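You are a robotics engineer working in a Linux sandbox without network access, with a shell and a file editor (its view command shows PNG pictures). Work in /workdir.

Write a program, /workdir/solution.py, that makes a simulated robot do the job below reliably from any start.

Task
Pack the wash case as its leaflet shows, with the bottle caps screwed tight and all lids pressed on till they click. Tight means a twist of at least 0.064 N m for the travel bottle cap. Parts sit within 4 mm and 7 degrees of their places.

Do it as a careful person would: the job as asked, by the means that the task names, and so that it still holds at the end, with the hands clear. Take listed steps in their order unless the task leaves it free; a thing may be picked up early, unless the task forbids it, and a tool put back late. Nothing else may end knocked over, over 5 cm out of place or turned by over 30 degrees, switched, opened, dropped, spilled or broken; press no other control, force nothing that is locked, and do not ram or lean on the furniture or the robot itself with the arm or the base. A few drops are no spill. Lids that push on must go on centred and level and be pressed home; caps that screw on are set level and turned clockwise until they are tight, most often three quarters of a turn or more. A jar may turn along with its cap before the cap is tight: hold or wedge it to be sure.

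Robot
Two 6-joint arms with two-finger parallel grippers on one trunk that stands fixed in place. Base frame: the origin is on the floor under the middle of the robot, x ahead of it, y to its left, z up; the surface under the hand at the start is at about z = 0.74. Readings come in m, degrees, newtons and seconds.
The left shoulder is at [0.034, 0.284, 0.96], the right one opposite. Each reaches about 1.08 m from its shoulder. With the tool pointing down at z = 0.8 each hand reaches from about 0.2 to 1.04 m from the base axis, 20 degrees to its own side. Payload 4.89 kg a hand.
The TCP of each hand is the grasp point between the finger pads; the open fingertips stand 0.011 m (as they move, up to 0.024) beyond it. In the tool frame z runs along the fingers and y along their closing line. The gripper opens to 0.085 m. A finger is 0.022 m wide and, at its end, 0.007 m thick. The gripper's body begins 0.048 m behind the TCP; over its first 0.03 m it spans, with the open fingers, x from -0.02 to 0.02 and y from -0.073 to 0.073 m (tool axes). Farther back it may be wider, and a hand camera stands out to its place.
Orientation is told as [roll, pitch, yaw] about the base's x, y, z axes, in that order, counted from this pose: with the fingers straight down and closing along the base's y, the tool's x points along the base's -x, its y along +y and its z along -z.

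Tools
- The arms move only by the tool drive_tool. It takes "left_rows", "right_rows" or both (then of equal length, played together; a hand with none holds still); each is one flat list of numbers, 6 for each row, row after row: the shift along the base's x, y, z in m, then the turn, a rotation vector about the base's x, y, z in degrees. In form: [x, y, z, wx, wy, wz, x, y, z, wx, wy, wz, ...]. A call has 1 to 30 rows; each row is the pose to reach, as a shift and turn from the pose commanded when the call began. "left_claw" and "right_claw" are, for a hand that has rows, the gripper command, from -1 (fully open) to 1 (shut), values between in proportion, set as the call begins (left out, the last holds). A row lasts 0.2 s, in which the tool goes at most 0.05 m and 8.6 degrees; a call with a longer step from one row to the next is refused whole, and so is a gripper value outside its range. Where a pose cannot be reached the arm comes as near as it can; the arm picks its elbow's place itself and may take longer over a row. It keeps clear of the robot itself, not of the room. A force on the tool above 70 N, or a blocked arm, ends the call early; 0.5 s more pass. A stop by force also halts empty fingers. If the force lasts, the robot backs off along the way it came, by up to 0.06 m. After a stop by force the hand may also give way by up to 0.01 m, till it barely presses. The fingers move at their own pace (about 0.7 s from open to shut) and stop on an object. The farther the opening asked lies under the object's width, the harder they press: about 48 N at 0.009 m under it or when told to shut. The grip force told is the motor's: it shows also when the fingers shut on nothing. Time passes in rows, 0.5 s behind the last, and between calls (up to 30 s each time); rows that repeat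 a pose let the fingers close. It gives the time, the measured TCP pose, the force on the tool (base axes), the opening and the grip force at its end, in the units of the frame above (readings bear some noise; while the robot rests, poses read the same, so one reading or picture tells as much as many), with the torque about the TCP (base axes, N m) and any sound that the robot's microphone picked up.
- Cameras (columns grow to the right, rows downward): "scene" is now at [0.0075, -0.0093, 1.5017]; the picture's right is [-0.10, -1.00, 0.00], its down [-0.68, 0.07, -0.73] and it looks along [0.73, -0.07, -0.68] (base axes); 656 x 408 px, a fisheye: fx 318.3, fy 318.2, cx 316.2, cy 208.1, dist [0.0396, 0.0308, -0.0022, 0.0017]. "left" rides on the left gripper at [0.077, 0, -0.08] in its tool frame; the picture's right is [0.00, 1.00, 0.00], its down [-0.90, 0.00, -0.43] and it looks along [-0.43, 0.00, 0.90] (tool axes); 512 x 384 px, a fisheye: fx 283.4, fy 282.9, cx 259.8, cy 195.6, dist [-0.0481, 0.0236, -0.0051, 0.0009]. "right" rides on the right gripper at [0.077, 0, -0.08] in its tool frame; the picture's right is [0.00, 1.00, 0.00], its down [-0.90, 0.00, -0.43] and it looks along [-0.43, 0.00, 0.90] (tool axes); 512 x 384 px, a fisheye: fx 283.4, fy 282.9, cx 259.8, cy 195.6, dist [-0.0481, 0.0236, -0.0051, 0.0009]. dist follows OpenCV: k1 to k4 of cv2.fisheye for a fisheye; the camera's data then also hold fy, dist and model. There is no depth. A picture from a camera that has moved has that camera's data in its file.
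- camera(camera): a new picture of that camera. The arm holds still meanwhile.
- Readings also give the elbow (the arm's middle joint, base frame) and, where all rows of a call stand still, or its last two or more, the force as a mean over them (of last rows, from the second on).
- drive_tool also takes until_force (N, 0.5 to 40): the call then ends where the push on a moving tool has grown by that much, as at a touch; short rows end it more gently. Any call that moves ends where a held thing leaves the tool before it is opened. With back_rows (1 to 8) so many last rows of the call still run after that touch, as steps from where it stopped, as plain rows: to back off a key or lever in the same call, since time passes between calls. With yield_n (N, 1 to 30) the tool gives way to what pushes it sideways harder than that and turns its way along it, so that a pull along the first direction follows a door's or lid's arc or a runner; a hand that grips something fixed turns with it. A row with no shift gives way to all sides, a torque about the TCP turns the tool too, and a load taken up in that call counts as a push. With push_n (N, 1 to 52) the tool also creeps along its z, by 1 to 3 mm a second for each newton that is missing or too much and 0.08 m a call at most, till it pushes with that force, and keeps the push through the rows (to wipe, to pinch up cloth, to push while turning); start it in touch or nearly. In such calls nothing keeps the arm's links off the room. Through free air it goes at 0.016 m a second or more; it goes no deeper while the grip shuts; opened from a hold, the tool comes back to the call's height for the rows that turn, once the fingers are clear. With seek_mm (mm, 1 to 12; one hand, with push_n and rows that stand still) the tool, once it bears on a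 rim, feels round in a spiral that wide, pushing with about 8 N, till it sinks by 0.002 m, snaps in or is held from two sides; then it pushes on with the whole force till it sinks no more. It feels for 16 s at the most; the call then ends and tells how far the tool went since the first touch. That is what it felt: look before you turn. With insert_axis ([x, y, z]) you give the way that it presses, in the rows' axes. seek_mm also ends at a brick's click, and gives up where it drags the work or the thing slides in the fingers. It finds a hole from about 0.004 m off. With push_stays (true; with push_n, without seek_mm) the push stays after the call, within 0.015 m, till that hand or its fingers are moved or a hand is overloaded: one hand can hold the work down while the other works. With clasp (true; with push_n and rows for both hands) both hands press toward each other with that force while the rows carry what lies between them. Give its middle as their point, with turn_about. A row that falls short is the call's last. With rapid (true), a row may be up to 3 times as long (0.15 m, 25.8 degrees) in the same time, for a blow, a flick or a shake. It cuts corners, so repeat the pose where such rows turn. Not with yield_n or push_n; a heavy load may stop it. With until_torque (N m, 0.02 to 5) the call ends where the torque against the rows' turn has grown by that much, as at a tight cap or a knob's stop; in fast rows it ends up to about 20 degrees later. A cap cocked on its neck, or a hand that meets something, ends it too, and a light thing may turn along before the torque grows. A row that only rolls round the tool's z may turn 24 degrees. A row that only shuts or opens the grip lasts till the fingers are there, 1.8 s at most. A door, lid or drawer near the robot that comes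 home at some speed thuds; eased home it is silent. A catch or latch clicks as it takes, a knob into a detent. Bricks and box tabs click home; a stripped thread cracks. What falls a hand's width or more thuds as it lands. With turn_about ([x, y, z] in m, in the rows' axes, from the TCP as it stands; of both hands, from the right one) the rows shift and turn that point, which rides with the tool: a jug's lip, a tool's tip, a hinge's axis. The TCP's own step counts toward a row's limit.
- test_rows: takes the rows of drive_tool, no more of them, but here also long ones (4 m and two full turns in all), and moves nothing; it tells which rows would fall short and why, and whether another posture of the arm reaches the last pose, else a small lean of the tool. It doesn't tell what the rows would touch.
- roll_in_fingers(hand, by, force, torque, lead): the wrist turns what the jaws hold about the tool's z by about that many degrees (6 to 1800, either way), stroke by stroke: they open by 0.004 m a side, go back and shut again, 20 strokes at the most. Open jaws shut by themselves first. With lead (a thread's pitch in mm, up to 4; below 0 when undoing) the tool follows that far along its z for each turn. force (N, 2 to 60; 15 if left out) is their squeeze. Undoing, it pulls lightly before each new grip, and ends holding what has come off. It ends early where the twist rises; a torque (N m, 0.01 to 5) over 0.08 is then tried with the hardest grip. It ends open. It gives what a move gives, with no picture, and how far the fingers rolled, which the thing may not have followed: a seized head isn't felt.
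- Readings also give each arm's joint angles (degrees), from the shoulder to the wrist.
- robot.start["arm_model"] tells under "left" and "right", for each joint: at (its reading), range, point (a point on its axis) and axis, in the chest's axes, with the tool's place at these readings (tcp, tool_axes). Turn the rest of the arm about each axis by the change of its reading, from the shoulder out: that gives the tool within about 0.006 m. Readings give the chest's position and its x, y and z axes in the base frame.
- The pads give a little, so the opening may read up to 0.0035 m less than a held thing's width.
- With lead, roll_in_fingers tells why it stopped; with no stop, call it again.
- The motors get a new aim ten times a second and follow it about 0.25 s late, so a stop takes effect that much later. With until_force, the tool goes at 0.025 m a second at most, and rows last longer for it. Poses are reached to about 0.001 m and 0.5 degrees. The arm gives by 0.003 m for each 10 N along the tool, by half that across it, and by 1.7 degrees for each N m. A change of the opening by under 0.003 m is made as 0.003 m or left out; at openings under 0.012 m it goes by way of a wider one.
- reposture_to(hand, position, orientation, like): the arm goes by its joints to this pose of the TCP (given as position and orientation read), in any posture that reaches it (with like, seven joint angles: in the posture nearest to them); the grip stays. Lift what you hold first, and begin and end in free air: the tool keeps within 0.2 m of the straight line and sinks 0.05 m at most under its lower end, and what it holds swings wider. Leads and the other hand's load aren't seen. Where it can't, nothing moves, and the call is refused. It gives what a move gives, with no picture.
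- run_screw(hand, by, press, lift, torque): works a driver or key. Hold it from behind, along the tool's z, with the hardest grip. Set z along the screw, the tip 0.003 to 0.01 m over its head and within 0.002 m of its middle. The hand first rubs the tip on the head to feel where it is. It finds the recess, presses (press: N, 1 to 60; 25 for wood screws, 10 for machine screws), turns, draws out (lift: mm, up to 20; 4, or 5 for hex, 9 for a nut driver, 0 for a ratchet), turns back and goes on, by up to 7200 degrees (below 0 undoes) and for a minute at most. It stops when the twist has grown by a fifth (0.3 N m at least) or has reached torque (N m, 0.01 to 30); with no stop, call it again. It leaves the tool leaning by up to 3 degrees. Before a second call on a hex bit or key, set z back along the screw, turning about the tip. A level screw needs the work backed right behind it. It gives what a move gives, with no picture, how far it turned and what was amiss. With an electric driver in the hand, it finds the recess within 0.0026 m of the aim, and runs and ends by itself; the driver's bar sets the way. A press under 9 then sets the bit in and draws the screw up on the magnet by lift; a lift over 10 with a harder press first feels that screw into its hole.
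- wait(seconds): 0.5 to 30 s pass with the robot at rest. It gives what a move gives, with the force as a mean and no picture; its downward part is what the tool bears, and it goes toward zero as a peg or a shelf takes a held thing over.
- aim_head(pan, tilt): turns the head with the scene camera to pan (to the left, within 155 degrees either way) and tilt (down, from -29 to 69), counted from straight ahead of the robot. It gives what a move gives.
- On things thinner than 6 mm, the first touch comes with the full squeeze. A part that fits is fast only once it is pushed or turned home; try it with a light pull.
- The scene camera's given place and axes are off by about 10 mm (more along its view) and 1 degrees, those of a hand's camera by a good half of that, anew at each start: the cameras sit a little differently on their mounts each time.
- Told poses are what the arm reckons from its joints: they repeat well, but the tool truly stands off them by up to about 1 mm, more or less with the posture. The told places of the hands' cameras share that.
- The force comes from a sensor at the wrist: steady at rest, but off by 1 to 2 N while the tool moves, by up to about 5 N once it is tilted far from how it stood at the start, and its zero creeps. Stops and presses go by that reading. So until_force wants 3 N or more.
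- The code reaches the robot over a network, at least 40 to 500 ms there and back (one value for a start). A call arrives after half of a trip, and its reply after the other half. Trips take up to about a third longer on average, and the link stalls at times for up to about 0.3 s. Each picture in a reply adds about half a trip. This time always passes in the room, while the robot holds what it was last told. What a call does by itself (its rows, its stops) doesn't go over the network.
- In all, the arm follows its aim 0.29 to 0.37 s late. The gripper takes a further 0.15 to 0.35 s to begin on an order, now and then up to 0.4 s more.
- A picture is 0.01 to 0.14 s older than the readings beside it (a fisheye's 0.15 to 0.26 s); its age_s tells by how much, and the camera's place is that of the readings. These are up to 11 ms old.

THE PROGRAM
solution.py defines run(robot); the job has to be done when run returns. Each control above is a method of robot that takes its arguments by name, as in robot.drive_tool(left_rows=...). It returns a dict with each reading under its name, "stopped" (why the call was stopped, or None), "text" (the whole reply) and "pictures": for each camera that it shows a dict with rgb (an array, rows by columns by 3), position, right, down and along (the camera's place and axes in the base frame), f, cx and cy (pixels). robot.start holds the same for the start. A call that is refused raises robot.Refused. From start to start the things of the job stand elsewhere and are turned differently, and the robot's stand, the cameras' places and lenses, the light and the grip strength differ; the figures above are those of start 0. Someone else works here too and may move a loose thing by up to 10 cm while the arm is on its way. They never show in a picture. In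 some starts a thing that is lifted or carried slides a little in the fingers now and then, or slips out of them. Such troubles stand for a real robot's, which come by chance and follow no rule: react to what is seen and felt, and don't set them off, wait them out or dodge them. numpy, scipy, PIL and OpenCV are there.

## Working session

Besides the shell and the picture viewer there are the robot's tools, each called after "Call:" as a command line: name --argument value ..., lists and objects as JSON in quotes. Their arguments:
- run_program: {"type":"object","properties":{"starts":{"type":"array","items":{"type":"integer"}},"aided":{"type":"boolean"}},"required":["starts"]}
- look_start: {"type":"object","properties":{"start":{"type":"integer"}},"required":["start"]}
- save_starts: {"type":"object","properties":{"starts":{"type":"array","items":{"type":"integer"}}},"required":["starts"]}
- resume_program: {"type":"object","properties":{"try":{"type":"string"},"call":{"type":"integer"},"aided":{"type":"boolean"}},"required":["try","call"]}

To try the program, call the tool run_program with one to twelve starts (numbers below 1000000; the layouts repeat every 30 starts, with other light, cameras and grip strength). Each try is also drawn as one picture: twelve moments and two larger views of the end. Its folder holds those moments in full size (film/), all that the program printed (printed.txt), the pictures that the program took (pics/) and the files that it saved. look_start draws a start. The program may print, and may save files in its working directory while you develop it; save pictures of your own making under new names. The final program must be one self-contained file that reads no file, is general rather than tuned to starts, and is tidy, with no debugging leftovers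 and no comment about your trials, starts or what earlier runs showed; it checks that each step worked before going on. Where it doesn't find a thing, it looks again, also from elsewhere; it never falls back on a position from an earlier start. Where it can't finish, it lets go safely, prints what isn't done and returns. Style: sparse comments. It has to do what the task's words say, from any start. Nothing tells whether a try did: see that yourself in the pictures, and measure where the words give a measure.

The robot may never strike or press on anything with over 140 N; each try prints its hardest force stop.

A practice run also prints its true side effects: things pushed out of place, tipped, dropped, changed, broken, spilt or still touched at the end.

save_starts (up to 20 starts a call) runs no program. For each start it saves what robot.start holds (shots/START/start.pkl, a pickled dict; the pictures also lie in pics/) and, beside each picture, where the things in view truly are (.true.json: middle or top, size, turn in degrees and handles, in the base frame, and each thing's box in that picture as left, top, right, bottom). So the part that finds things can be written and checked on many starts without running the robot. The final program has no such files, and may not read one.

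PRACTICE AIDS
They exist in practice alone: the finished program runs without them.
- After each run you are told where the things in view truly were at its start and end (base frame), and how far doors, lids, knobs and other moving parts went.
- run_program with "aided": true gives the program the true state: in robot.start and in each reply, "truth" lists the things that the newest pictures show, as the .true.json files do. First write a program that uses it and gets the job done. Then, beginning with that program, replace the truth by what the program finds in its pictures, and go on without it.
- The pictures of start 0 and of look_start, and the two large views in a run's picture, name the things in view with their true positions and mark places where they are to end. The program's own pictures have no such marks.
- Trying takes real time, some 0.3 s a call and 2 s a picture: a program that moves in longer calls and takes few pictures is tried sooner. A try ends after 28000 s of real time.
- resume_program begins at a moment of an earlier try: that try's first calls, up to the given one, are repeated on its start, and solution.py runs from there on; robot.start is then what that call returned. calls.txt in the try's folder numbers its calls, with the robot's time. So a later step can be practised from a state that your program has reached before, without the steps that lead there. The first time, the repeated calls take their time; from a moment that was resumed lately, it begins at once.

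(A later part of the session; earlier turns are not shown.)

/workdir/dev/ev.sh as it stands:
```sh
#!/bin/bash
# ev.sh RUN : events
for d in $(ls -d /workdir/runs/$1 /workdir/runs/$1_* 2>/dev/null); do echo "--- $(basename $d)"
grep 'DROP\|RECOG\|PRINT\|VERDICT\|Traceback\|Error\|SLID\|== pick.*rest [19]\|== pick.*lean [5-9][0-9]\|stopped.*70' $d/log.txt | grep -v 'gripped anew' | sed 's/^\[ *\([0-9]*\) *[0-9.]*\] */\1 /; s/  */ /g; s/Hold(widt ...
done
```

Call:
run_program --starts '[120,123,138,139,140,141,142,143,144,145,146,147]' --aided true

```text
start 120: the program ran to its end; ended at 1151 s after 556 calls; force stops 0; side effects: none; picture: runs/040_start120/film.png
truly, at the start (base frame, m): wash case middle [0.785, -0.006, 0.757], turned -90.0 degrees; shampoo bottle middle [0.778, 0.37, 0.781], turned 18.0 degrees; shower gel bottle middle [0.663, 0.305, 0.781], turned 177.0 degrees; conditioner bottle middle [0.791, 0.211, 0.781], turned -25.0 degrees; day cream pot middle [0.904, -0.062, 0.754], turned 149.0 degrees; night cream pot middle [0.629, 0.149, 0.754], turned 4.0 degrees; toothbrush tube middle [0.881, 0.166, 0.789], turned 10.0 degrees; travel soap dish middle [0.648, -0.125, 0.749], turned -36.0 degrees; guest soap middle [0.759, -0.184, 0.752], turned -28.0 degrees; travel bottle cap middle [0.87, 0.24, 0.75], turned 54.0 degrees; travel bottle cap middle [0.677, 0.41, 0.75], turned -146.0 degrees; travel bottle cap middle [0.966, 0.27, 0.75], turned -97.0 degrees; cream pot lid middle [0.651, -0.002, 0.748], turned 0.0 degrees; cream pot lid middle [0.735, 0.291, 0.748], turned -94.0 degrees; soap dish lid middle [0.641, -0.458, 0.751], turned 145.0 degrees; wash case lid middle [0.831, -0.367, 0.797], turned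 104.0 degrees
truly, at the end (base frame, m): wash case middle [0.788, -0.008, 0.757], turned -90.0 degrees; shampoo bottle middle [0.821, 0.065, 0.789], turned -35.0 degrees; shower gel bottle middle [0.82, 0.014, 0.789], turned 87.0 degrees; conditioner bottle middle [0.82, -0.039, 0.789], turned 62.0 degrees; day cream pot middle [0.758, 0.066, 0.779], turned 69.0 degrees; night cream pot middle [0.757, 0.011, 0.779], turned 53.0 degrees; toothbrush tube middle [0.82, -0.087, 0.794], turned 50.0 degrees; travel soap dish middle [0.757, -0.062, 0.775], turned 90.0 degrees; guest soap middle [0.755, -0.063, 0.783], turned 90.0 degrees; travel bottle cap middle [0.821, 0.065, 0.828], turned 117.0 degrees; travel bottle cap middle [0.82, -0.039, 0.828], turned -158.0 degrees; travel bottle cap middle [0.82, 0.014, 0.828], turned -128.0 degrees; cream pot lid middle [0.757, 0.011, 0.795], turned 51.0 degrees; cream pot lid middle [0.758, 0.066, 0.795], turned 125.0 degrees; soap dish lid middle [0.757, -0.062, 0.789], turned 89.0 degrees; wash case lid middle [0.788, -0.008, 0.821], turned -90.0 degrees
[555] The wash case is packed and shut.
time 1151.0 calls 555 cpu 64 VERDICT ok caps [540, 539, 540]

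start 123: the program ran to its end; ended at 1311 s after 617 calls; force stops 0; side effects: none; picture: runs/040_start123/film.png
truly, at the start (base frame, m): wash case middle [0.809, -0.029, 0.757], turned -73.0 degrees; shampoo bottle middle [0.646, 0.126, 0.781], turned 119.0 degrees; shower gel bottle middle [0.73, 0.286, 0.781], turned 105.0 degrees; conditioner bottle middle [0.712, 0.207, 0.781], turned 98.0 degrees; day cream pot middle [0.647, 0.023, 0.754], turned 118.0 degrees; night cream pot middle [0.623, 0.194, 0.754], turned 80.0 degrees; toothbrush tube middle [0.997, 0.371, 0.789], turned -5.0 degrees; travel soap dish middle [0.626, -0.11, 0.749], turned -88.0 degrees; guest soap middle [0.696, -0.24, 0.752], turned -142.0 degrees; travel bottle cap middle [0.805, 0.38, 0.75], turned -39.0 degrees; travel bottle cap middle [0.825, 0.152, 0.75], turned -102.0 degrees; travel bottle cap middle [0.888, 0.148, 0.75], turned -163.0 degrees; cream pot lid middle [0.873, 0.248, 0.748], turned -118.0 degrees; cream pot lid middle [0.663, 0.398, 0.748], turned 160.0 degrees; soap dish lid middle [0.659, -0.402, 0.751], turned -114.0 degrees; wash case lid middle [0.941, -0.347, 0.797], turned 37.0 degrees
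truly, at the end (base frame, m): wash case middle [0.812, -0.027, 0.757], turned -71.0 degrees; shampoo bottle middle [0.819, 0.053, 0.789], turned 48.0 degrees; shower gel bottle middle [0.836, 0.004, 0.789], turned -3.0 degrees; conditioner bottle middle [0.853, -0.044, 0.789], turned -144.0 degrees; day cream pot middle [0.759, 0.033, 0.779], turned -29.0 degrees; night cream pot middle [0.776, -0.019, 0.779], turned 118.0 degrees; toothbrush tube middle [0.868, -0.09, 0.794], turned -158.0 degrees; travel soap dish middle [0.8, -0.087, 0.775], turned 109.0 degrees; guest soap middle [0.8, -0.087, 0.783], turned 109.0 degrees; travel bottle cap middle [0.853, -0.044, 0.828], turned -51.0 degrees; travel bottle cap middle [0.836, 0.004, 0.828], turned 133.0 degrees; travel bottle cap middle [0.819, 0.053, 0.828], turned -73.0 degrees; cream pot lid middle [0.759, 0.033, 0.795], turned -159.0 degrees; cream pot lid middle [0.776, -0.019, 0.795], turned -51.0 degrees; soap dish lid middle [0.8, -0.087, 0.789], turned -71.0 degrees; wash case lid middle [0.812, -0.027, 0.821], turned -71.0 degrees
[616] The wash case is packed and shut.
time 1311.1 calls 616 cpu 71 VERDICT ok caps [539, 539, 540]

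start 138: the program ran to its end; ended at 1181 s after 565 calls; force stops 0; side effects: none; picture: runs/040_start138/film.png
truly, at the start (base frame, m): wash case middle [0.782, 0.0, 0.757], turned -90.0 degrees; shampoo bottle middle [0.99, 0.293, 0.781], turned -64.0 degrees; shower gel bottle middle [0.823, 0.239, 0.781], turned -61.0 degrees; conditioner bottle middle [0.863, 0.308, 0.781], turned -98.0 degrees; day cream pot middle [0.891, 0.194, 0.754], turned 114.0 degrees; night cream pot middle [0.896, 0.071, 0.754], turned 105.0 degrees; toothbrush tube middle [0.691, 0.385, 0.789], turned -138.0 degrees; travel soap dish middle [0.645, -0.014, 0.749], turned -31.0 degrees; guest soap middle [0.647, -0.447, 0.752], turned 161.0 degrees; travel bottle cap middle [0.948, 0.393, 0.75], turned -75.0 degrees; travel bottle cap middle [0.66, 0.096, 0.75], turned 152.0 degrees; travel bottle cap middle [0.668, 0.304, 0.75], turned -168.0 degrees; cream pot lid middle [0.661, 0.182, 0.748], turned 174.0 degrees; cream pot lid middle [0.759, 0.368, 0.748], turned 27.0 degrees; soap dish lid middle [0.769, -0.204, 0.751], turned 76.0 degrees; wash case lid middle [0.865, -0.359, 0.797], turned 9.0 degrees
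truly, at the end (base frame, m): wash case middle [0.783, -0.001, 0.757], turned -91.0 degrees; shampoo bottle middle [0.816, 0.072, 0.789], turned -22.0 degrees; shower gel bottle middle [0.815, 0.021, 0.789], turned -148.0 degrees; conditioner bottle middle [0.814, -0.032, 0.789], turned -148.0 degrees; day cream pot middle [0.753, 0.073, 0.779], turned 64.0 degrees; night cream pot middle [0.753, 0.019, 0.779], turned 125.0 degrees; toothbrush tube middle [0.813, -0.08, 0.794], turned 32.0 degrees; travel soap dish middle [0.75, -0.055, 0.775], turned 89.0 degrees; guest soap middle [0.749, -0.054, 0.783], turned -91.0 degrees; travel bottle cap middle [0.814, -0.032, 0.828], turned 53.0 degrees; travel bottle cap middle [0.816, 0.072, 0.828], turned -7.0 degrees; cream pot lid middle [0.753, 0.019, 0.795], turned 34.0 degrees; cream pot lid middle [0.753, 0.073, 0.795], turned 116.0 degrees; soap dish lid middle [0.75, -0.055, 0.789], turned 89.0 degrees; wash case lid middle [0.783, -0.001, 0.821], turned 89.0 degrees
[564] The wash case is packed and shut.
time 1180.2 calls 564 cpu 72 VERDICT ok caps [540, 540, 540]

start 139: the program ran to its end; ended at 1070 s after 506 calls; force stops 0; side effects: none; picture: runs/040_start139/film.png
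truly, at the start (base frame, m): wash case middle [0.717, 0.069, 0.757], turned -52.0 degrees; shampoo bottle middle [0.819, 0.427, 0.781], turned 60.0 degrees; shower gel bottle middle [0.885, 0.076, 0.781], turned -88.0 degrees; conditioner bottle middle [0.709, 0.486, 0.781], turned 60.0 degrees; day cream pot middle [0.633, 0.478, 0.754], turned -138.0 degrees; night cream pot middle [0.615, 0.303, 0.754], turned -51.0 degrees; toothbrush tube middle [0.622, 0.376, 0.789], turned 10.0 degrees; travel soap dish middle [0.661, -0.171, 0.749], turned -81.0 degrees; guest soap middle [0.732, -0.342, 0.752], turned -17.0 degrees; travel bottle cap middle [0.724, 0.385, 0.75], turned 75.0 degrees; travel bottle cap middle [1.01, 0.45, 0.75], turned -66.0 degrees; travel bottle cap middle [0.939, 0.377, 0.75], turned -1.0 degrees; cream pot lid middle [0.72, 0.259, 0.748], turned -109.0 degrees; cream pot lid middle [0.834, 0.269, 0.748], turned 148.0 degrees; soap dish lid middle [0.631, -0.329, 0.751], turned 158.0 degrees; wash case lid middle [0.857, -0.19, 0.797], turned 91.0 degrees
truly, at the end (base frame, m): wash case middle [0.717, 0.069, 0.757], turned -53.0 degrees; shampoo bottle middle [0.699, 0.147, 0.789], turned 8.0 degrees; shower gel bottle middle [0.73, 0.106, 0.789], turned -125.0 degrees; conditioner bottle middle [0.761, 0.063, 0.789], turned 60.0 degrees; day cream pot middle [0.648, 0.109, 0.779], turned 169.0 degrees; night cream pot middle [0.68, 0.065, 0.779], turned 37.0 degrees; toothbrush tube middle [0.79, 0.025, 0.794], turned -43.0 degrees; travel soap dish middle [0.723, 0.007, 0.775], turned 127.0 degrees; guest soap middle [0.723, 0.008, 0.783], turned 127.0 degrees; travel bottle cap middle [0.761, 0.063, 0.828], turned 155.0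 degrees; travel bottle cap middle [0.73, 0.106, 0.828], turned -23.0 degrees; travel bottle cap middle [0.699, 0.147, 0.828], turned -63.0 degrees; cream pot lid middle [0.68, 0.065, 0.795], turned 138.0 degrees; cream pot lid middle [0.648, 0.109, 0.795], turned 135.0 degrees; soap dish lid middle [0.723, 0.007, 0.789], turned -53.0 degrees; wash case lid middle [0.717, 0.069, 0.821], turned -53.0 degrees
[505] The wash case is packed and shut.
time 1069.6 calls 505 cpu 47 VERDICT ok caps [541, 540, 541]

start 140: the program ran to its end; ended at 1080 s after 485 calls; force stops 0; side effects: none; picture: runs/040_start140/film.png
truly, at the start (base frame, m): wash case middle [0.809, -0.031, 0.757], turned -179.0 degrees; shampoo bottle middle [0.901, 0.105, 0.781], turned 41.0 degrees; shower gel bottle middle [1.084, 0.382, 0.781], turned -116.0 degrees; conditioner bottle middle [0.853, 0.454, 0.781], turned 147.0 degrees; day cream pot middle [0.792, 0.569, 0.754], turned -132.0 degrees; night cream pot middle [0.952, 0.388, 0.754], turned -93.0 degrees; toothbrush tube middle [0.663, 0.347, 0.789], turned -81.0 degrees; travel soap dish middle [0.627, -0.061, 0.749], turned -125.0 degrees; guest soap middle [0.636, -0.184, 0.752], turned 158.0 degrees; travel bottle cap middle [0.846, 0.267, 0.75], turned 39.0 degrees; travel bottle cap middle [0.762, 0.363, 0.75], turned -46.0 degrees; travel bottle cap middle [0.727, 0.188, 0.75], turned -33.0 degrees; cream pot lid middle [0.619, 0.232, 0.748], turned -14.0 degrees; cream pot lid middle [0.648, 0.105, 0.748], turned -92.0 degrees; soap dish lid middle [0.727, -0.328, 0.751], turned 72.0 degrees; wash case lid middle [0.913, -0.258, 0.797], turned -114.0 degrees
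truly, at the end (base frame, m): wash case middle [0.811, -0.029, 0.757], turned -180.0 degrees; shampoo bottle middle [0.886, -0.062, 0.789], turned 38.0 degrees; shower gel bottle middle [0.834, -0.061, 0.789], turned 170.0 degrees; conditioner bottle middle [0.782, -0.062, 0.789], turned 40.0 degrees; day cream pot middle [0.885, 0.001, 0.779], turned 47.0 degrees; night cream pot middle [0.83, 0.002, 0.779], turned 126.0 degrees; toothbrush tube middle [0.732, -0.062, 0.794], turned 119.0 degrees; travel soap dish middle [0.757, 0.001, 0.775], turned -179.0 degrees; guest soap middle [0.757, 0.001, 0.783], turned 1.0 degrees; travel bottle cap middle [0.886, -0.062, 0.828], turned -49.0 degrees; travel bottle cap middle [0.782, -0.062, 0.828], turned 88.0 degrees; cream pot lid middle [0.83, 0.002, 0.795], turned -143.0 degrees; cream pot lid middle [0.885, 0.001, 0.795], turned 28.0 degrees; soap dish lid middle [0.757, 0.001, 0.789], turned 1.0 degrees; wash case lid middle [0.811, -0.029, 0.821], turned -180.0 degrees
[484] The wash case is packed and shut.
time 1079.2 calls 484 cpu 47 VERDICT ok caps [537, 540, 540]

start 141: the program ran to its end; ended at 1154 s after 591 calls; force stops 0; side effects: none; picture: runs/040_start141/film.png
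truly, at the start (base frame, m): wash case middle [0.789, -0.004, 0.757], turned -91.0 degrees; shampoo bottle middle [0.837, 0.201, 0.781], turned -109.0 degrees; shower gel bottle middle [0.824, 0.267, 0.781], turned 169.0 degrees; conditioner bottle middle [0.902, 0.324, 0.781], turned 42.0 degrees; day cream pot middle [0.641, 0.399, 0.754], turned 149.0 degrees; night cream pot middle [0.668, 0.128, 0.754], turned -152.0 degrees; toothbrush tube middle [0.681, 0.266, 0.789], turned 65.0 degrees; travel soap dish middle [0.65, -0.137, 0.749], turned 77.0 degrees; guest soap middle [0.704, -0.267, 0.752], turned -59.0 degrees; travel bottle cap middle [0.689, 0.332, 0.75], turned 5.0 degrees; travel bottle cap middle [0.687, 0.207, 0.75], turned 171.0 degrees; travel bottle cap middle [0.617, 0.207, 0.75], turned -58.0 degrees; cream pot lid middle [0.91, 0.022, 0.748], turned 158.0 degrees; cream pot lid middle [0.603, 0.33, 0.748], turned -4.0 degrees; soap dish lid middle [0.669, -0.379, 0.751], turned -134.0 degrees; wash case lid middle [0.864, -0.331, 0.797], turned -65.0 degrees
truly, at the end (base frame, m): wash case middle [0.795, -0.001, 0.757], turned -92.0 degrees; shampoo bottle middle [0.831, 0.072, 0.789], turned 165.0 degrees; shower gel bottle middle [0.829, 0.02, 0.789], turned 144.0 degrees; conditioner bottle middle [0.827, -0.032, 0.789], turned 123.0 degrees; day cream pot middle [0.768, 0.074, 0.779], turned -113.0 degrees; night cream pot middle [0.766, 0.019, 0.779], turned -105.0 degrees; toothbrush tube middle [0.824, -0.08, 0.794], turned 163.0 degrees; travel soap dish middle [0.762, -0.054, 0.775], turned -92.0 degrees; guest soap middle [0.763, -0.053, 0.783], turned -93.0 degrees; travel bottle cap middle [0.831, 0.072, 0.828],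 turned 129.0 degrees; travel bottle cap middle [0.827, -0.032, 0.828], turned -87.0 degrees; travel bottle cap middle [0.829, 0.02, 0.828], turned 168.0 degrees; cream pot lid middle [0.768, 0.074, 0.795], turned -104.0 degrees; cream pot lid middle [0.766, 0.019, 0.795], turned 14.0 degrees; soap dish lid middle [0.762, -0.054, 0.789], turned 87.0 degrees; wash case lid middle [0.795, -0.001, 0.821], turned 88.0 degrees
[590] The wash case is packed and shut.
time 1154.2 calls 590 cpu 65 VERDICT ok caps [541, 540, 540]

start 142: the program ran to its end; ended at 972 s after 475 calls; force stops 0; side effects: none; picture: runs/040_start142/film.png
truly, at the start (base frame, m): wash case middle [0.797, -0.08, 0.757], turned -91.0 degrees; shampoo bottle middle [0.667, 0.144, 0.781], turned 95.0 degrees; shower gel bottle middle [0.811, 0.25, 0.781], turned -95.0 degrees; conditioner bottle middle [0.708, 0.243, 0.781], turned -95.0 degrees; day cream pot middle [0.663, 0.053, 0.754], turned 150.0 degrees; night cream pot middle [0.784, 0.079, 0.754], turned -69.0 degrees; toothbrush tube middle [0.857, 0.114, 0.789], turned -148.0 degrees; travel soap dish middle [0.716, -0.346, 0.749], turned -155.0 degrees; guest soap middle [0.618, -0.247, 0.752], turned -83.0 degrees; travel bottle cap middle [0.908, 0.037, 0.75], turned 103.0 degrees; travel bottle cap middle [0.716, 0.313, 0.75], turned 160.0 degrees; travel bottle cap middle [0.615, 0.313, 0.75], turned -99.0 degrees; cream pot lid middle [0.627, -0.122, 0.748], turned -158.0 degrees; cream pot lid middle [0.621, -0.043, 0.748], turned -16.0 degrees; soap dish lid middle [0.699, -0.48, 0.751], turned 0.0 degrees; wash case lid middle [0.927, -0.416, 0.797], turned 64.0 degrees
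truly, at the end (base frame, m): wash case middle [0.799, -0.081, 0.757], turned -91.0 degrees; shampoo bottle middle [0.833, -0.007, 0.789], turned 99.0 degrees; shower gel bottle middle [0.832, -0.059, 0.789], turned 20.0 degrees; conditioner bottle middle [0.832, -0.111, 0.789], turned 26.0 degrees; day cream pot middle [0.77, -0.006, 0.779], turned 79.0 degrees; night cream pot middle [0.769, -0.061, 0.779], turned -51.0 degrees; toothbrush tube middle [0.83, -0.161, 0.794], turned -160.0 degrees; travel soap dish middle [0.768, -0.134, 0.775], turned 89.0 degrees; guest soap middle [0.768, -0.133, 0.783], turned -91.0 degrees; travel bottle cap middle [0.833, -0.007, 0.828], turned -160.0 degrees; travel bottle cap middle [0.832, -0.059, 0.828], turned 145.0 degrees; travel bottle cap middle [0.832, -0.111, 0.828], turned -67.0 degrees; cream pot lid middle [0.77, -0.006, 0.795], turned -39.0 degrees; cream pot lid middle [0.769, -0.061, 0.795], turned 3.0 degrees; soap dish lid middle [0.768, -0.134, 0.789], turned -91.0 degrees; wash case lid middle [0.799, -0.081, 0.821], turned -91.0 degrees
[474] The wash case is packed and shut.
time 971.3 calls 474 cpu 48 VERDICT ok caps [540, 540, 538]

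start 143: the program ran to its end; ended at 1115 s after 538 calls; force stops 0; side effects: none; picture: runs/040_start143/film.png
truly, at the start (base frame, m): wash case middle [0.782, -0.05, 0.757], turned -90.0 degrees; shampoo bottle middle [0.666, 0.045, 0.781], turned -64.0 degrees; shower gel bottle middle [0.89, -0.161, 0.781], turned 12.0 degrees; conditioner bottle middle [0.655, 0.336, 0.781], turned -154.0 degrees; day cream pot middle [0.618, 0.409, 0.754], turned 5.0 degrees; night cream pot middle [0.88, 0.154, 0.754], turned -143.0 degrees; toothbrush tube middle [0.666, 0.227, 0.789], turned -36.0 degrees; travel soap dish middle [0.639, -0.17, 0.749], turned 4.0 degrees; guest soap middle [0.71, -0.338, 0.752], turned -98.0 degrees; travel bottle cap middle [0.637, -0.017, 0.75], turned 142.0 degrees; travel bottle cap middle [0.603, 0.111, 0.75], turned -25.0 degrees; travel bottle cap middle [0.75, 0.095, 0.75], turned -162.0 degrees; cream pot lid middle [0.73, 0.21, 0.748], turned -121.0 degrees; cream pot lid middle [0.876, 0.31, 0.748], turned 131.0 degrees; soap dish lid middle [0.709, -0.466, 0.751], turned 51.0 degrees; wash case lid middle [0.918, -0.396, 0.797], turned 59.0 degrees
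truly, at the end (base frame, m): wash case middle [0.784, -0.053, 0.757], turned -91.0 degrees; shampoo bottle middle [0.818, 0.02, 0.789], turned -23.0 degrees; shower gel bottle middle [0.817, -0.032, 0.789], turned 142.0 degrees; conditioner bottle middle [0.816, -0.083, 0.789], turned 24.0 degrees; day cream pot middle [0.754, 0.022, 0.779], turned 70.0 degrees; night cream pot middle [0.753, -0.033, 0.779], turned -155.0 degrees; toothbrush tube middle [0.815, -0.133, 0.794], turned -127.0 degrees; travel soap dish middle [0.751, -0.107, 0.775], turned 89.0 degrees; guest soap middle [0.751, -0.107, 0.783], turned -92.0 degrees; travel bottle cap middle [0.816, -0.083, 0.828], turned 65.0 degrees; travel bottle cap middle [0.818, 0.02, 0.828], turned 87.0 degrees; travel bottle cap middle [0.817, -0.032, 0.828], turned -63.0 degrees; cream pot lid middle [0.753, -0.033, 0.795], turned 17.0 degrees; cream pot lid middle [0.754, 0.022, 0.795], turned -100.0 degrees; soap dish lid middle [0.751, -0.107, 0.789], turned 89.0 degrees; wash case lid middle [0.784, -0.053, 0.821], turned -91.0 degrees
[537] The wash case is packed and shut.
time 1115.1 calls 537 cpu 57 VERDICT ok caps [539, 540, 541]

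start 144: the program ran to its end; ended at 1335 s after 592 calls; force stops 0; side effects: none; picture: runs/040_start144/film.png
truly, at the start (base frame, m): wash case middle [0.671, -0.365, 0.757], turned -53.0 degrees; shampoo bottle middle [0.954, -0.412, 0.781], turned -19.0 degrees; shower gel bottle middle [0.732, -0.559, 0.781], turned -36.0 degrees; conditioner bottle middle [0.804, -0.054, 0.781], turned -131.0 degrees; day cream pot middle [0.863, -0.175, 0.754], turned -25.0 degrees; night cream pot middle [0.77, -0.188, 0.754], turned -92.0 degrees; toothbrush tube middle [0.826, -0.29, 0.789], turned 36.0 degrees; travel soap dish middle [0.514, -0.479, 0.749], turned 148.0 degrees; guest soap middle [0.534, -0.712, 0.752], turned -38.0 degrees; travel bottle cap middle [1.009, -0.211, 0.75], turned -110.0 degrees; travel bottle cap middle [0.796, -0.491, 0.75], turned 26.0 degrees; travel bottle cap middle [1.018, -0.44, 0.75], turned -127.0 degrees; cream pot lid middle [0.696, -0.145, 0.748], turned 56.0 degrees; cream pot lid middle [0.93, -0.333, 0.748], turned 153.0 degrees; soap dish lid middle [0.447, -0.582, 0.751], turned -105.0 degrees; wash case lid middle [0.355, -0.763, 0.797], turned 41.0 degrees
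truly, at the end (base frame, m): wash case middle [0.671, -0.365, 0.757], turned -53.0 degrees; shampoo bottle middle [0.652, -0.287, 0.789], turned -28.0 degrees; shower gel bottle middle [0.684, -0.328, 0.789], turned -44.0 degrees; conditioner bottle middle [0.715, -0.37, 0.789], turned -107.0 degrees; day cream pot middle [0.602, -0.325, 0.779], turned 45.0 degrees; night cream pot middle [0.635, -0.368, 0.779], turned 42.0 degrees; toothbrush tube middle [0.744, -0.409, 0.794], turned 27.0 degrees; travel soap dish middle [0.679, -0.427, 0.775], turned -53.0 degrees; travel bottle cap middle [0.652, -0.287, 0.828], turned 90.0 degrees; travel bottle cap middle [0.684, -0.328, 0.828], turned 137.0 degrees; travel bottle cap middle [0.715, -0.37, 0.828], turned 17.0 degrees; cream pot lid middle [0.635, -0.368, 0.795], turned -52.0 degrees; cream pot lid middle [0.602, -0.325, 0.795], turned -95.0 degrees; soap dish lid middle [0.679, -0.427, 0.789], turned 127.0 degrees; wash case lid middle [0.671, -0.365, 0.821], turned -53.0 degrees
[591] The wash case is packed and shut.
time 1334.9 calls 591 cpu 74 VERDICT BAD soap:unseen caps [540, 540, 539]

start 145: the program ran to its end; ended at 1219 s after 516 calls; force stops 1, the hardest at 70 N; side effects: none; picture: runs/040_start145/film.png
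truly, at the start (base frame, m): wash case middle [0.762, 0.016, 0.757], turned -101.0 degrees; shampoo bottle middle [0.896, -0.091, 0.781], turned -76.0 degrees; shower gel bottle middle [0.923, 0.231, 0.781], turned 66.0 degrees; conditioner bottle middle [0.738, 0.355, 0.781], turned 107.0 degrees; day cream pot middle [0.615, 0.04, 0.754], turned 158.0 degrees; night cream pot middle [0.856, 0.27, 0.754], turned 6.0 degrees; toothbrush tube middle [0.797, 0.33, 0.789], turned -5.0 degrees; travel soap dish middle [0.663, -0.183, 0.749], turned -23.0 degrees; guest soap middle [0.9, -0.181, 0.752], turned -49.0 degrees; travel bottle cap middle [0.7, 0.255, 0.75], turned -42.0 degrees; travel bottle cap middle [0.634, 0.178, 0.75], turned -83.0 degrees; travel bottle cap middle [0.647, 0.341, 0.75], turned -53.0 degrees; cream pot lid middle [0.903, 0.111, 0.748], turned 63.0 degrees; cream pot lid middle [0.94, 0.366, 0.748], turned -16.0 degrees; soap dish lid middle [0.689, -0.367, 0.751], turned -78.0 degrees; wash case lid middle [0.874, -0.371, 0.797], turned -118.0 degrees
truly, at the end (base frame, m): wash case middle [0.761, 0.014, 0.757], turned -101.0 degrees; shampoo bottle middle [0.807, 0.081, 0.789], turned 17.0 degrees; shower gel bottle middle [0.798, 0.029, 0.789], turned -47.0 degrees; conditioner bottle middle [0.787, -0.021, 0.789], turned 29.0 degrees; day cream pot middle [0.745, 0.093, 0.779], turned 58.0 degrees; night cream pot middle [0.735, 0.039, 0.779], turned -43.0 degrees; toothbrush tube middle [0.778, -0.07, 0.794], turned -107.0 degrees; travel soap dish middle [0.72, -0.032, 0.775], turned -101.0 degrees; guest soap middle [0.72, -0.032, 0.783], turned -101.0 degrees; travel bottle cap middle [0.787, -0.021, 0.828], turned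 115.0 degrees; travel bottle cap middle [0.807, 0.081, 0.828], turned 48.0 degrees; cream pot lid middle [0.735, 0.039, 0.795], turned 162.0 degrees; cream pot lid middle [0.745, 0.093, 0.795], turned -77.0 degrees; soap dish lid middle [0.72, -0.032, 0.789], turned -101.0 degrees; wash case lid middle [0.761, 0.014, 0.821], turned 79.0 degrees
[515] The wash case is packed and shut.
time 1218.1 calls 515 cpu 58 VERDICT ok caps [539, 541, 537]

start 146: the program ran to its end; ended at 1141 s after 495 calls; force stops 0; side effects: none; picture: runs/040_start146/film.png
truly, at the start (base frame, m): wash case middle [0.795, -0.032, 0.757], turned -91.0 degrees; shampoo bottle middle [0.929, 0.272, 0.781], turned -17.0 degrees; shower gel bottle middle [0.998, 0.372, 0.781], turned -104.0 degrees; conditioner bottle middle [0.931, 0.155, 0.781], turned 178.0 degrees; day cream pot middle [0.776, 0.23, 0.754], turned -153.0 degrees; night cream pot middle [0.695, 0.27, 0.754], turned -94.0 degrees; toothbrush tube middle [0.733, 0.525, 0.789], turned 102.0 degrees; travel soap dish middle [0.667, -0.006, 0.749], turned 76.0 degrees; guest soap middle [0.733, -0.21, 0.752], turned -166.0 degrees; travel bottle cap middle [0.95, 0.465, 0.75], turned 54.0 degrees; travel bottle cap middle [0.846, 0.18, 0.75], turned -179.0 degrees; travel bottle cap middle [0.778, 0.121, 0.75], turned -82.0 degrees; cream pot lid middle [0.698, 0.146, 0.748], turned 176.0 degrees; cream pot lid middle [0.713, 0.4, 0.748], turned -33.0 degrees; soap dish lid middle [0.693, -0.426, 0.751], turned 6.0 degrees; wash case lid middle [0.945, -0.275, 0.797], turned 150.0 degrees
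truly, at the end (base frame, m): wash case middle [0.799, -0.034, 0.757], turned -92.0 degrees; shampoo bottle middle [0.834, 0.038, 0.789], turned -103.0 degrees; shower gel bottle middle [0.832, -0.013, 0.789], turned -102.0 degrees; conditioner bottle middle [0.83, -0.065, 0.789], turned 172.0 degrees; day cream pot middle [0.77, 0.04, 0.779], turned 164.0 degrees; night cream pot middle [0.768, -0.014, 0.779], turned -55.0 degrees; toothbrush tube middle [0.828, -0.115, 0.794], turned -80.0 degrees; travel soap dish middle [0.767, -0.087, 0.775], turned 88.0 degrees; guest soap middle [0.766, -0.087, 0.783], turned 88.0 degrees; travel bottle cap middle [0.834, 0.038, 0.828], turned 59.0 degrees; travel bottle cap middle [0.832, -0.013, 0.828], turned -127.0 degrees; travel bottle cap middle [0.83, -0.065, 0.828], turned -138.0 degrees; cream pot lid middle [0.77, 0.04, 0.795], turned 125.0 degrees; cream pot lid middle [0.768, -0.014, 0.795], turned 67.0 degrees; soap dish lid middle [0.767, -0.087, 0.789], turned -92.0 degrees; wash case lid middle [0.799, -0.034, 0.821], turned -92.0 degrees
[494] The wash case is packed and shut.
time 1140.6 calls 494 cpu 46 VERDICT ok caps [539, 540, 540]

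start 147: the program ran to its end; ended at 1084 s after 494 calls; force stops 0; side effects: none; picture: runs/040_start147/film.png
truly, at the start (base frame, m): wash case middle [0.815, -0.014, 0.757], turned 86.0 degrees; shampoo bottle middle [0.641, 0.16, 0.781], turned -159.0 degrees; shower gel bottle middle [0.634, 0.096, 0.781], turned -68.0 degrees; conditioner bottle middle [1.02, 0.324, 0.781], turned 54.0 degrees; day cream pot middle [0.721, 0.308, 0.754], turned -63.0 degrees; night cream pot middle [0.802, 0.322, 0.754], turned -72.0 degrees; toothbrush tube middle [0.844, 0.247, 0.789], turned 5.0 degrees; travel soap dish middle [0.663, -0.108, 0.749], turned 56.0 degrees; guest soap middle [0.67, -0.239, 0.752], turned -54.0 degrees; travel bottle cap middle [0.702, 0.129, 0.75], turned -72.0 degrees; travel bottle cap middle [0.785, 0.147, 0.75], turned 145.0 degrees; travel bottle cap middle [0.948, 0.402, 0.75], turned 60.0 degrees; cream pot lid middle [0.627, 0.002, 0.748], turned 127.0 degrees; cream pot lid middle [0.879, 0.301, 0.748], turned 13.0 degrees; soap dish lid middle [0.628, -0.427, 0.751], turned -131.0 degrees; wash case lid middle [0.869, -0.361, 0.797], turned -26.0 degrees
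truly, at the end (base frame, m): wash case middle [0.814, -0.011, 0.757], turned 87.0 degrees; shampoo bottle middle [0.779, -0.083, 0.789], turned 13.0 degrees; shower gel bottle middle [0.782, -0.031, 0.789], turned 67.0 degrees; conditioner bottle middle [0.785, 0.021, 0.789], turned -99.0 degrees; day cream pot middle [0.842, -0.087, 0.779], turned 124.0 degrees; night cream pot middle [0.844, -0.032, 0.779], turned -118.0 degrees; toothbrush tube middle [0.787, 0.07, 0.794], turned 91.0 degrees; travel soap dish middle [0.848, 0.041, 0.775], turned 87.0 degrees; travel bottle cap middle [0.782, -0.031, 0.828], turned 142.0 degrees; travel bottle cap middle [0.785, 0.021, 0.828], turned -139.0 degrees; travel bottle cap middle [0.779, -0.083, 0.828], turned 90.0 degrees; cream pot lid middle [0.842, -0.087, 0.795], turned -171.0 degrees; soap dish lid middle [0.848, 0.041, 0.789], turned -94.0 degrees; wash case lid middle [0.814, -0.011, 0.821], turned 87.0 degrees
[493] The wash case is packed and shut.
time 1083.3 calls 493 cpu 53 VERDICT BAD soap:unseen caps [540, 540, 540]
```

```bash
cd /workdir/dev; ./ev.sh 040; grep -n '70 N\|force on' /workdir/runs/040_start145/log.txt | cut -c1-260 | head
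```

```text
--- 040_start120
74 SLID? [0.69 0. 2.6 ] [ 0. 0.45 -0. ] | 537 SLID? [-0.8 -0. 4.7] [ 0. -0.45 0. ] | 555 PRINT The wash case is packed and shut. | 555 VERDICT ok caps [540, 539, 540] | 
--- 040_start123
261 SLID? [-5.25 0.07 20.27] [-0. -0. 0.] | 351 toothbrush tube does not go in | 383 day cream pot has moved | 506 SLID? [-0.25 0. 1.91] [-0. -1.05 -0. ] | 616 PRINT The wash case is packed and shut. | 616 VERDICT ok caps [539, 539, 540] | 
--- 040_start138
62 SLID? [ 0.21 -0.01 4. ] [0. 0. 0.] | 480 SLID? [3.66 0.01 4.05] [ 0. 1.5 -0.01] | 564 PRINT The wash case is packed and shut. | 564 VERDICT ok caps [540, 540, 540] | 
--- 040_start139
416 SLID? [0.29 0. 4. ] [0. 0.15 0. ] | 474 wash case lid has moved | 505 PRINT The wash case is packed and shut. | 505 VERDICT ok caps [541, 540, 541] | 
--- 040_start140
484 PRINT The wash case is packed and shut. | 484 VERDICT ok caps [537, 540, 540] | 
--- 040_start141
440 SLID? [ 1.69 -0. -0.9 ] [ 0. -9. 0.02] | 448 SLID? [-2.24 -0.01 -4.51] [-0. 7.5 -0.01] | 528 soap dish lid does not go in | 590 PRINT The wash case is packed and shut. | 590 VERDICT ok caps [541, 540, 540] | 
--- 040_start142
474 PRINT The wash case is packed and shut. | 474 VERDICT ok caps [540, 540, 538] | 
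--- 040_start143
198 conditioner bottle's cap has moved | 521 SLID? [-0.23 0.01 5.6 ] [-0. -0. 0.] | 537 PRINT The wash case is packed and shut. | 537 VERDICT ok caps [539, 540, 541] | 
--- 040_start144
418 SLID? [ 0.43 -0. 0.24] [ 0. -1.95 -0. ] | 561 wash case lid does not go in | 591 PRINT The wash case is packed and shut. | 591 VERDICT BAD soap:unseen caps [540, 540, 539] | 
--- 040_start145
111 l n30 d[ 160.29 -256.68 103.87] w[ 0.03 -0.1 79.98] -> p [712.5 310.3 784.9] o [-0.5 0. 57.4] F [-1.5 -1.  | 515 PRINT The wash case is packed and shut. | 515 VERDICT ok caps [539, 541, 537] | 
--- 040_start146
494 PRINT The wash case is packed and shut. | 494 VERDICT ok caps [539, 540, 540] | 
--- 040_start147
413 soap dish lid has moved | 493 PRINT The wash case is packed and shut. | 493 VERDICT BAD soap:unseen caps [540, 540, 540] | 
65:[  48  127.5]   r n21 d[  0.   0. -29.] w[ 0.  0. -0.] _force=5 -> p [807.4  81.8 813.8] o [  -0.1    6.2 -111.7] F [ 0.2 -0.1  0.6] T [-0.01, -0.01, 0.0] g35.2/31 stopped in row 20 (right hand): the force on the tool changed by as much as was asked; the co
106:[  71  184.3]   l n21 d[  0.   0. -29.] w[-0.  0.  0.] _force=5 -> p [798.7  32.5 812.9] o [  -0.1    0.1 -101.1] F [0.1 0.3 1.7] T [-0.02, -0.02, 0.01] g35.6/31 stopped in row 19 (left hand): the force on the tool changed by as much as was asked; the comm
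152:[  94  236.2]   l n21 d[  0.   0. -29.] w[ 0. -0.  0.] _force=5 -> p [787.8 -19.1 814.3] o [   0.2    6.5 -141.3] F [0.8 0.3 1.3] T [-0.02, 0.09, 0.01] g36.0/32 stopped in row 20 (left hand): the force on the tool changed by as much as was asked; the comma
183:[ 111  272.7]   l n30 d[ 160.29 -256.68  103.87] w[ 0.03 -0.1  79.98]  -> p [712.5 310.3 784.9] o [-0.5  0.  57.4] F [-1.5 -1.   6.5] T [-0.15, 0.04, -0.03] g18.8/0 stopped in row 9 (left hand): the force on the tool passed its limit at 70 N (the readings 
229:[ 139  337.9]   l n9 d[  0.   0. -11.] w[ 0.  0. -0.] _force=5 -> p [808.6  84.1 852.8] o [ -0.1   0.1 -80.5] F [0.4 0.  1.5] T [0.02, 0.06, 0.01] g30.0/32 stopped in row 7 (left hand): the force on the tool changed by as much as was asked; the commanded p
296:[ 183  451.9]   l n9 d[  0.   0. -11.] w[ 0. -0.  0.] _force=5 -> p [798.5  32.9 852.8] o [ 0.  -0.4 28.8] F [1.6 0.8 1.3] T [-0.09, 0.24, 0.0] g30.0/32 stopped in row 7 (left hand): the force on the tool changed by as much as was asked; the commanded pose
372:[ 232  571.6]   l n9 d[  0.   0. -11.] w[0. 0. 0.] _force=5 -> p [789.1 -18.2 853. ] o [  0.    0.  -50.3] F [0.4 0.5 1.5] T [-0.06, 0.1, 0.0] g29.2/32 stopped in row 8 (left hand): the force on the tool changed by as much as was asked; the commanded pose 
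440:[ 277  686.3]   l n23 d[  0.   0. -32.] w[ 0. -0. -0.] _force=5 -> p [781.  -66.7 825.5] o [   0.1   -0.1 -100.8] F [0.2 0.4 1.4] T [-0.04, 0.01, -0.01] g26.0/32 stopped in row 21 (left hand): the force on the tool changed by as much as was asked; the comm
483:[ 299  735.4]   l n10 d[  0.   0. -12.] w[-0. -0. -0.] _force=5 -> p [747.3  95.6 799.4] o [  0.5  -0.1 -41.1] F [0.7 0.7 1.5] T [-0.07, 0.15, 0.01] g40.4/9 stopped in row 8 (left hand): the force on the tool changed by as much as was asked; the commanded 
524:[ 322  785.4]   l n10 d[  0.   0. -12.] w[-0. -0.  0.] _force=5 -> p [737.9  42.  800.7] o [ 0.  -0.1 39. ] F [0.8 1.6 0.7] T [-0.13, 0.11, -0.01] g41.6/18 stopped in row 6 (left hand): the force on the tool changed by as much as was asked; the commanded p
```

```bash
cd /workdir/dev; awk '{n=substr($0,2,4)+0; if(n>=96&&n<=135)print}' /workdir/runs/040_start145/log.txt | cut -c1-420
```

```text
[  96  243.3]   l n6 d[ 0.    0.   77.47] w[0. 0. 0.]  -> p [787.8 -19.2 891.6] o [   0.2    6.4 -140.7] F [ 0.2  0.7 -0.1] T [-0.1, 0.04, -0.02] g40.4/0 
[  97  245.6] picture left
[  97  245.6]    fit wash case give6 162/163=0.96 move [0.11 0.04 0.  ] [ 0.    0.   -0.03]
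[  97  245.6]    errs wash case:[ 0.8   1.   -0.    0.12] day cream pot's lid:[1.3  2.35 0.15]
[  97  245.6]    fit conditioner bottle give0.7 51/55=0.85 move [-0.13 -0.02  0.  ] [0. 0. 0.]
[  97  245.6] ######## pack shampoo bottle's cap cpu 16
[  97  245.6] == find wash case shampoo bottle's cap
[  98  245.6]   l n23 d[18.69 94.09 -1.07] w[ -7.8   -4.21 162.3 ] t_claw=-0.0353 -> p [806.5  75.6 890.6] o [ 0.1  0.4 21.5] F [0.3 0.2 0.1] T [-0.03, 0.04, 0.0] g44.4/0 
[  99  252.1]   l n4 d[ 1.87  9.41 -0.57] w[ 0.12 -0.27  7.74] t_claw=-0.0353 -> p [808.8  84.6 889.9] o [-0.1 -0.1 29.1] F [0.1 0.3 0.4] T [-0.05, 0.02, 0.0] g44.4/0 
[ 100  253.9] picture left
[ 100  253.9]    fit wash case give6 121/136=0.86 move [-0.68 -0.01  0.  ] [0.   0.   0.56]
[ 100  253.9]    errs wash case:[ 0.13  0.99 -0.    0.68] day cream pot's lid:[1.3  2.35 0.15]
[ 100  253.9]    fit shampoo bottle give0.7 54/54=0.92 move [1.52 0.02 0.  ] [ 0.  0. -0.]
[ 100  253.9] == pick shampoo bottle's cap left Hold(width=30, tips=6, yaw=0.0, aside=0.0, cost=0.0) lean 0 rest 0 cost 0.0
[ 101  253.9]   l n13 d[-160.63  256.53    0.05] w[ 0.01  0.04 -9.16] t_claw=-0.0353 -> p [648.1 341.6 889.6] o [-0.1 -0.2 20.3] F [0.1 0.3 0.3] T [-0.04, 0.01, -0.01] g44.4/0 
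[ 102  258.2] picture left
[ 102  258.2]    errs wash case:[ 0.13  0.99 -0.    0.68] day cream pot's lid:[1.3  2.35 0.15]
[ 103  258.2]   l n1 d[0.35 0.62 0.  ] w[ 0.01  0.07 -0.1 ]  -> p [648.1 341.5 889.5] o [-0.1 -0.2 20.3] F [0.7 0.4 0.4] T [-0.04, 0.1, -0.01] g44.4/0 
[ 104  259.9]   l n22 d[  0.06   0.09 -95.22] w[ 0.01  0.07 -0.1 ] _force=7 -> p [648.7 341.8 794.4] o [ 0.1  0.3 19.8] F [ 0.3  0.7 -0.2] T [-0.09, 0.06, 0.01] g44.4/0 
[ 105  265.4] picture left
[ 105  265.4]    errs wash case:[ 0.13  0.99 -0.    0.68] day cream pot's lid:[1.3  2.35 0.15]
[ 106  265.4]   l n1 d[-0.02  0.05  0.  ] w[ 0.   -0.09  0.05]  -> p [648.7 341.9 794.5] o [ 0.1  0.3 19.8] F [0.5 0.6 0.1] T [-0.08, 0.08, 0.02] g44.4/0 
[ 107  267.1]   l n7 d[ -0.09  -0.02 -24.81] w[ 0.   -0.09  0.05] _force=7 -> p [648.8 342.  770.1] o [-0.1 -0.1 20.3] F [0.7 0.5 0.6] T [-0.07, 0.11, 0.01] g44.4/0 
[ 108  269.6] picture left
[ 108  269.6]    errs wash case:[ 0.13  0.99 -0.    0.68] day cream pot's lid:[1.3  2.35 0.15]
[ 109  269.6]   l n5 d[0. 0. 0.] w[0. 0. 0.] t_claw=0.482 -> p [648.7 342.  770.2] o [-0.1 -0.1 20.3] F [0.6 0.6 0.7] T [-0.09, 0.1, 0.01] g29.6/32 
[ 110  272.7] picture left
[ 110  272.7] == place left
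[ 111  272.7]   l n30 d[ 160.29 -256.68  103.87] w[ 0.03 -0.1  79.98]  -> p [712.5 310.3 784.9] o [-0.5  0.  57.4] F [-1.5 -1.   6.5] T [-0.15, 0.04, -0.03] g18.8/0 stopped in row 9 (left hand): the force on the tool passed its limit at 70 N (the readings are from after the stop); the commanded pose is now the measured one
[ 111  276.4] PRINT the shampoo bottle's cap slipped out of the fingers; trying again
[ 111  276.4] == find wash case shampoo bottle's cap
[ 111  276.4] == find_fallen shampoo bottle's cap
[ 112  276.4]   l n6 d[  0.     0.   107.61] w[ 0.  0. -0.]  -> p [712.6 310.8 890.5] o [ 0.1 -0.2 57.5] F [0.2 0.3 0.2] T [-0.04, 0.04, 0.0] g21.6/0 
[ 113  278.6]   l n18 d[-34.08   8.03   8.11] w[ 10.38 -26.68 -70.7 ]  -> p [678.2 318.3 898.9] o [ -0.1 -27.  -14.8] F [0.9 0.8 0.4] T [-0.09, 0.16, -0.08] g21.6/0 
[ 114  283.2] picture left
[ 115  283.2]   l n6 d[-0.54 -2.8  -0.09] w[ 0.03 -0.01  5.08]  -> p [678.  315.8 898.1] o [ -0.2 -27.   -9.5] F [0.9 0.6 0.5] T [-0.06, 0.17, -0.07] g21.6/0 
[ 116  286.0] picture left
[ 117  286.0]   l n9 d[ 63.54 -10.69   1.35] w[ 4.54 26.62 -0.01]  -> p [741.2 304.7 899.6] o [ 0.   0.  -9.6] F [-0.2  0.9  0.3] T [-0.13, -0.03, 0.0] g21.6/0 
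[ 118  289.4] picture left
[ 119  289.4]   l n18 d[-43.68 -26.51  -1.14] w[ 13.58 -25.62  73.53]  -> p [697.1 279.1 898.8] o [ -0.1 -27.   65.4] F [ 0.2  0.8 -0.5] T [-0.03, 0.02, -0.07] g21.6/0 
[ 120  294.6] picture left
[ 120  294.6]    fit shampoo bottle's cap give2 38/270=0.14 move [-0.53 -2.73  1.37] [0.   0.   0.04]
[ 120  294.6]    RECOGNISE shampoo bottle's cap True [0.71 0.31 0.76] views 4 lean 0 err [0.52 0.88 0.25] parent False truth [0.715, 0.299, 0.75] 0
[ 120  294.6]    errs wash case:[ 0.13  0.99 -0.    0.68] day cream pot's lid:[1.3  2.35 0.15]
[ 121  294.6]   l n18 d[ 111.01 -193.86   -8.58] w[-15.32  24.05 -64.46] t_claw=-0.0353 -> p [808.6  84.8 890.1] o [-0.2  0.  -0.2] F [0.1 1.  0.6] T [-0.14, 0.04, -0.01] g43.6/0 
[ 122  302.9] picture left
[ 122  302.9]    fit wash case give6 162/166=0.95 move [1.24 0.14 0.  ] [ 0.    0.   -0.54]
[ 122  302.9]    errs wash case:[ 1.37  1.13 -0.    0.14] shampoo bottle:[2.41 0.52 0.5 ] day cream pot's lid:[1.3  2.35 0.15]
[ 122  302.9]    fit shampoo bottle give0.7 55/56=0.90 move [-1.29  0.29 -0.  ] [ 0.  0. -0.]
[ 122  302.9] == pick shampoo bottle's cap left Hold(width=30, tips=6, yaw=0.0, aside=0.0, cost=0.0) lean 0 rest 0 cost 0.0
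[ 123  302.9]   l n13 d[-93.03 214.87  -0.01] w[ 0.06  0.02 34.79] t_claw=-0.0353 -> p [715.6 299.6 890.1] o [ 0.   0.  34.3] F [ 0.6 -0.2  0.6] T [0.03, 0.08, 0.0] g43.6/0 
[ 124  307.2] picture left
[ 124  307.2]    fit day cream pot's lid give6 27/27=0.84 move [1.66 0.08 0.  ] [0. 0. 0.]
[ 124  307.2]    errs wash case:[ 1.37  1.13 -0.    0.14] day cream pot's lid:[1.3  2.35 0.15]
[ 125  307.2]   l n1 d[0.39 0.35 0.  ] w[0.   0.   0.06]  -> p [715.6 299.5 890.1] o [ 0.   0.  34.3] F [ 0.5 -0.3  0.6] T [0.05, 0.06, 0.0] g43.6/0 
[ 126  309.0]   l n22 d[  0.1    0.15 -95.51] w[0.   0.   0.06] _force=7 -> p [716.1 300.1 794.7] o [ 0.   0.  34.3] F [0.5 0.3 0.2] T [-0.05, 0.08, -0.01] g43.6/0 
[ 127  314.4] picture left
[ 127  314.4]    errs wash case:[ 1.37  1.13 -0.    0.14] day cream pot's lid:[1.3  2.35 0.15]
[ 128  314.4]   l n1 d[-0.08  0.16  0.  ] w[0.   0.   0.06]  -> p [716.1 300.1 794.8] o [ 0.   0.  34.8] F [0.5 0.5 0.2] T [-0.07, 0.09, 0.02] g43.6/0 
[ 129  316.2]   l n7 d[ -0.06   0.03 -24.96] w[ 0.    0.   -0.09] _force=7 -> p [716.  300.  769.3] o [ 0.   0.  34.8] F [0.5 0.7 0.8] T [-0.09, 0.08, 0.02] g43.6/0 
[ 130  318.7] picture left
[ 130  318.7]    errs wash case:[ 1.37  1.13 -0.    0.14] day cream pot's lid:[1.3  2.35 0.15]
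[ 131  318.7]   l n5 d[0. 0. 0.] w[0. 0. 0.] t_claw=0.482 -> p [716.1 299.9 769.5] o [ 0.   0.  34.8] F [0.5 0.5 0.5] T [-0.06, 0.08, 0.01] g30.0/32 
[ 132  321.8] picture left
[ 132  321.8] == place left
[ 133  321.8]   l n27 d[  92.81 -215.26  103.41] w[  -0.     -0.   -115.17]  -> p [808.5  85.1 872.5] o [  0.2   0.  -80.4] F [ 0.  -0.1  0.5] T [0.02, 0.03, 0.0] g30.0/32 
[ 134  329.4] picture left
[ 134  329.4]    fit wash case give6 113/117=0.93 move [ 0.28 -0.26  0.  ] [ 0.    0.   -0.09]
[ 134  329.4]    errs wash case:[ 1.65  0.86 -0.    0.05] shampoo bottle's cap:[1.95 0.04 0.25] day cream pot's lid:[1.3  2.35 0.15]
[ 134  329.4]    fit shampoo bottle give0.7 31/31=0.86 move [-0.55 -0.13  0.  ] [0. 0. 0.]
[ 135  329.4]   l n1 d[-0.09 -0.52  0.  ] w[-0.01  0.06 -0.14]  -> p [808.5  85.1 872.5] o [  0.2   0.  -80.9] F [0.  0.2 0.7] T [-0.01, 0.02, 0.0] g30.0/32 
```

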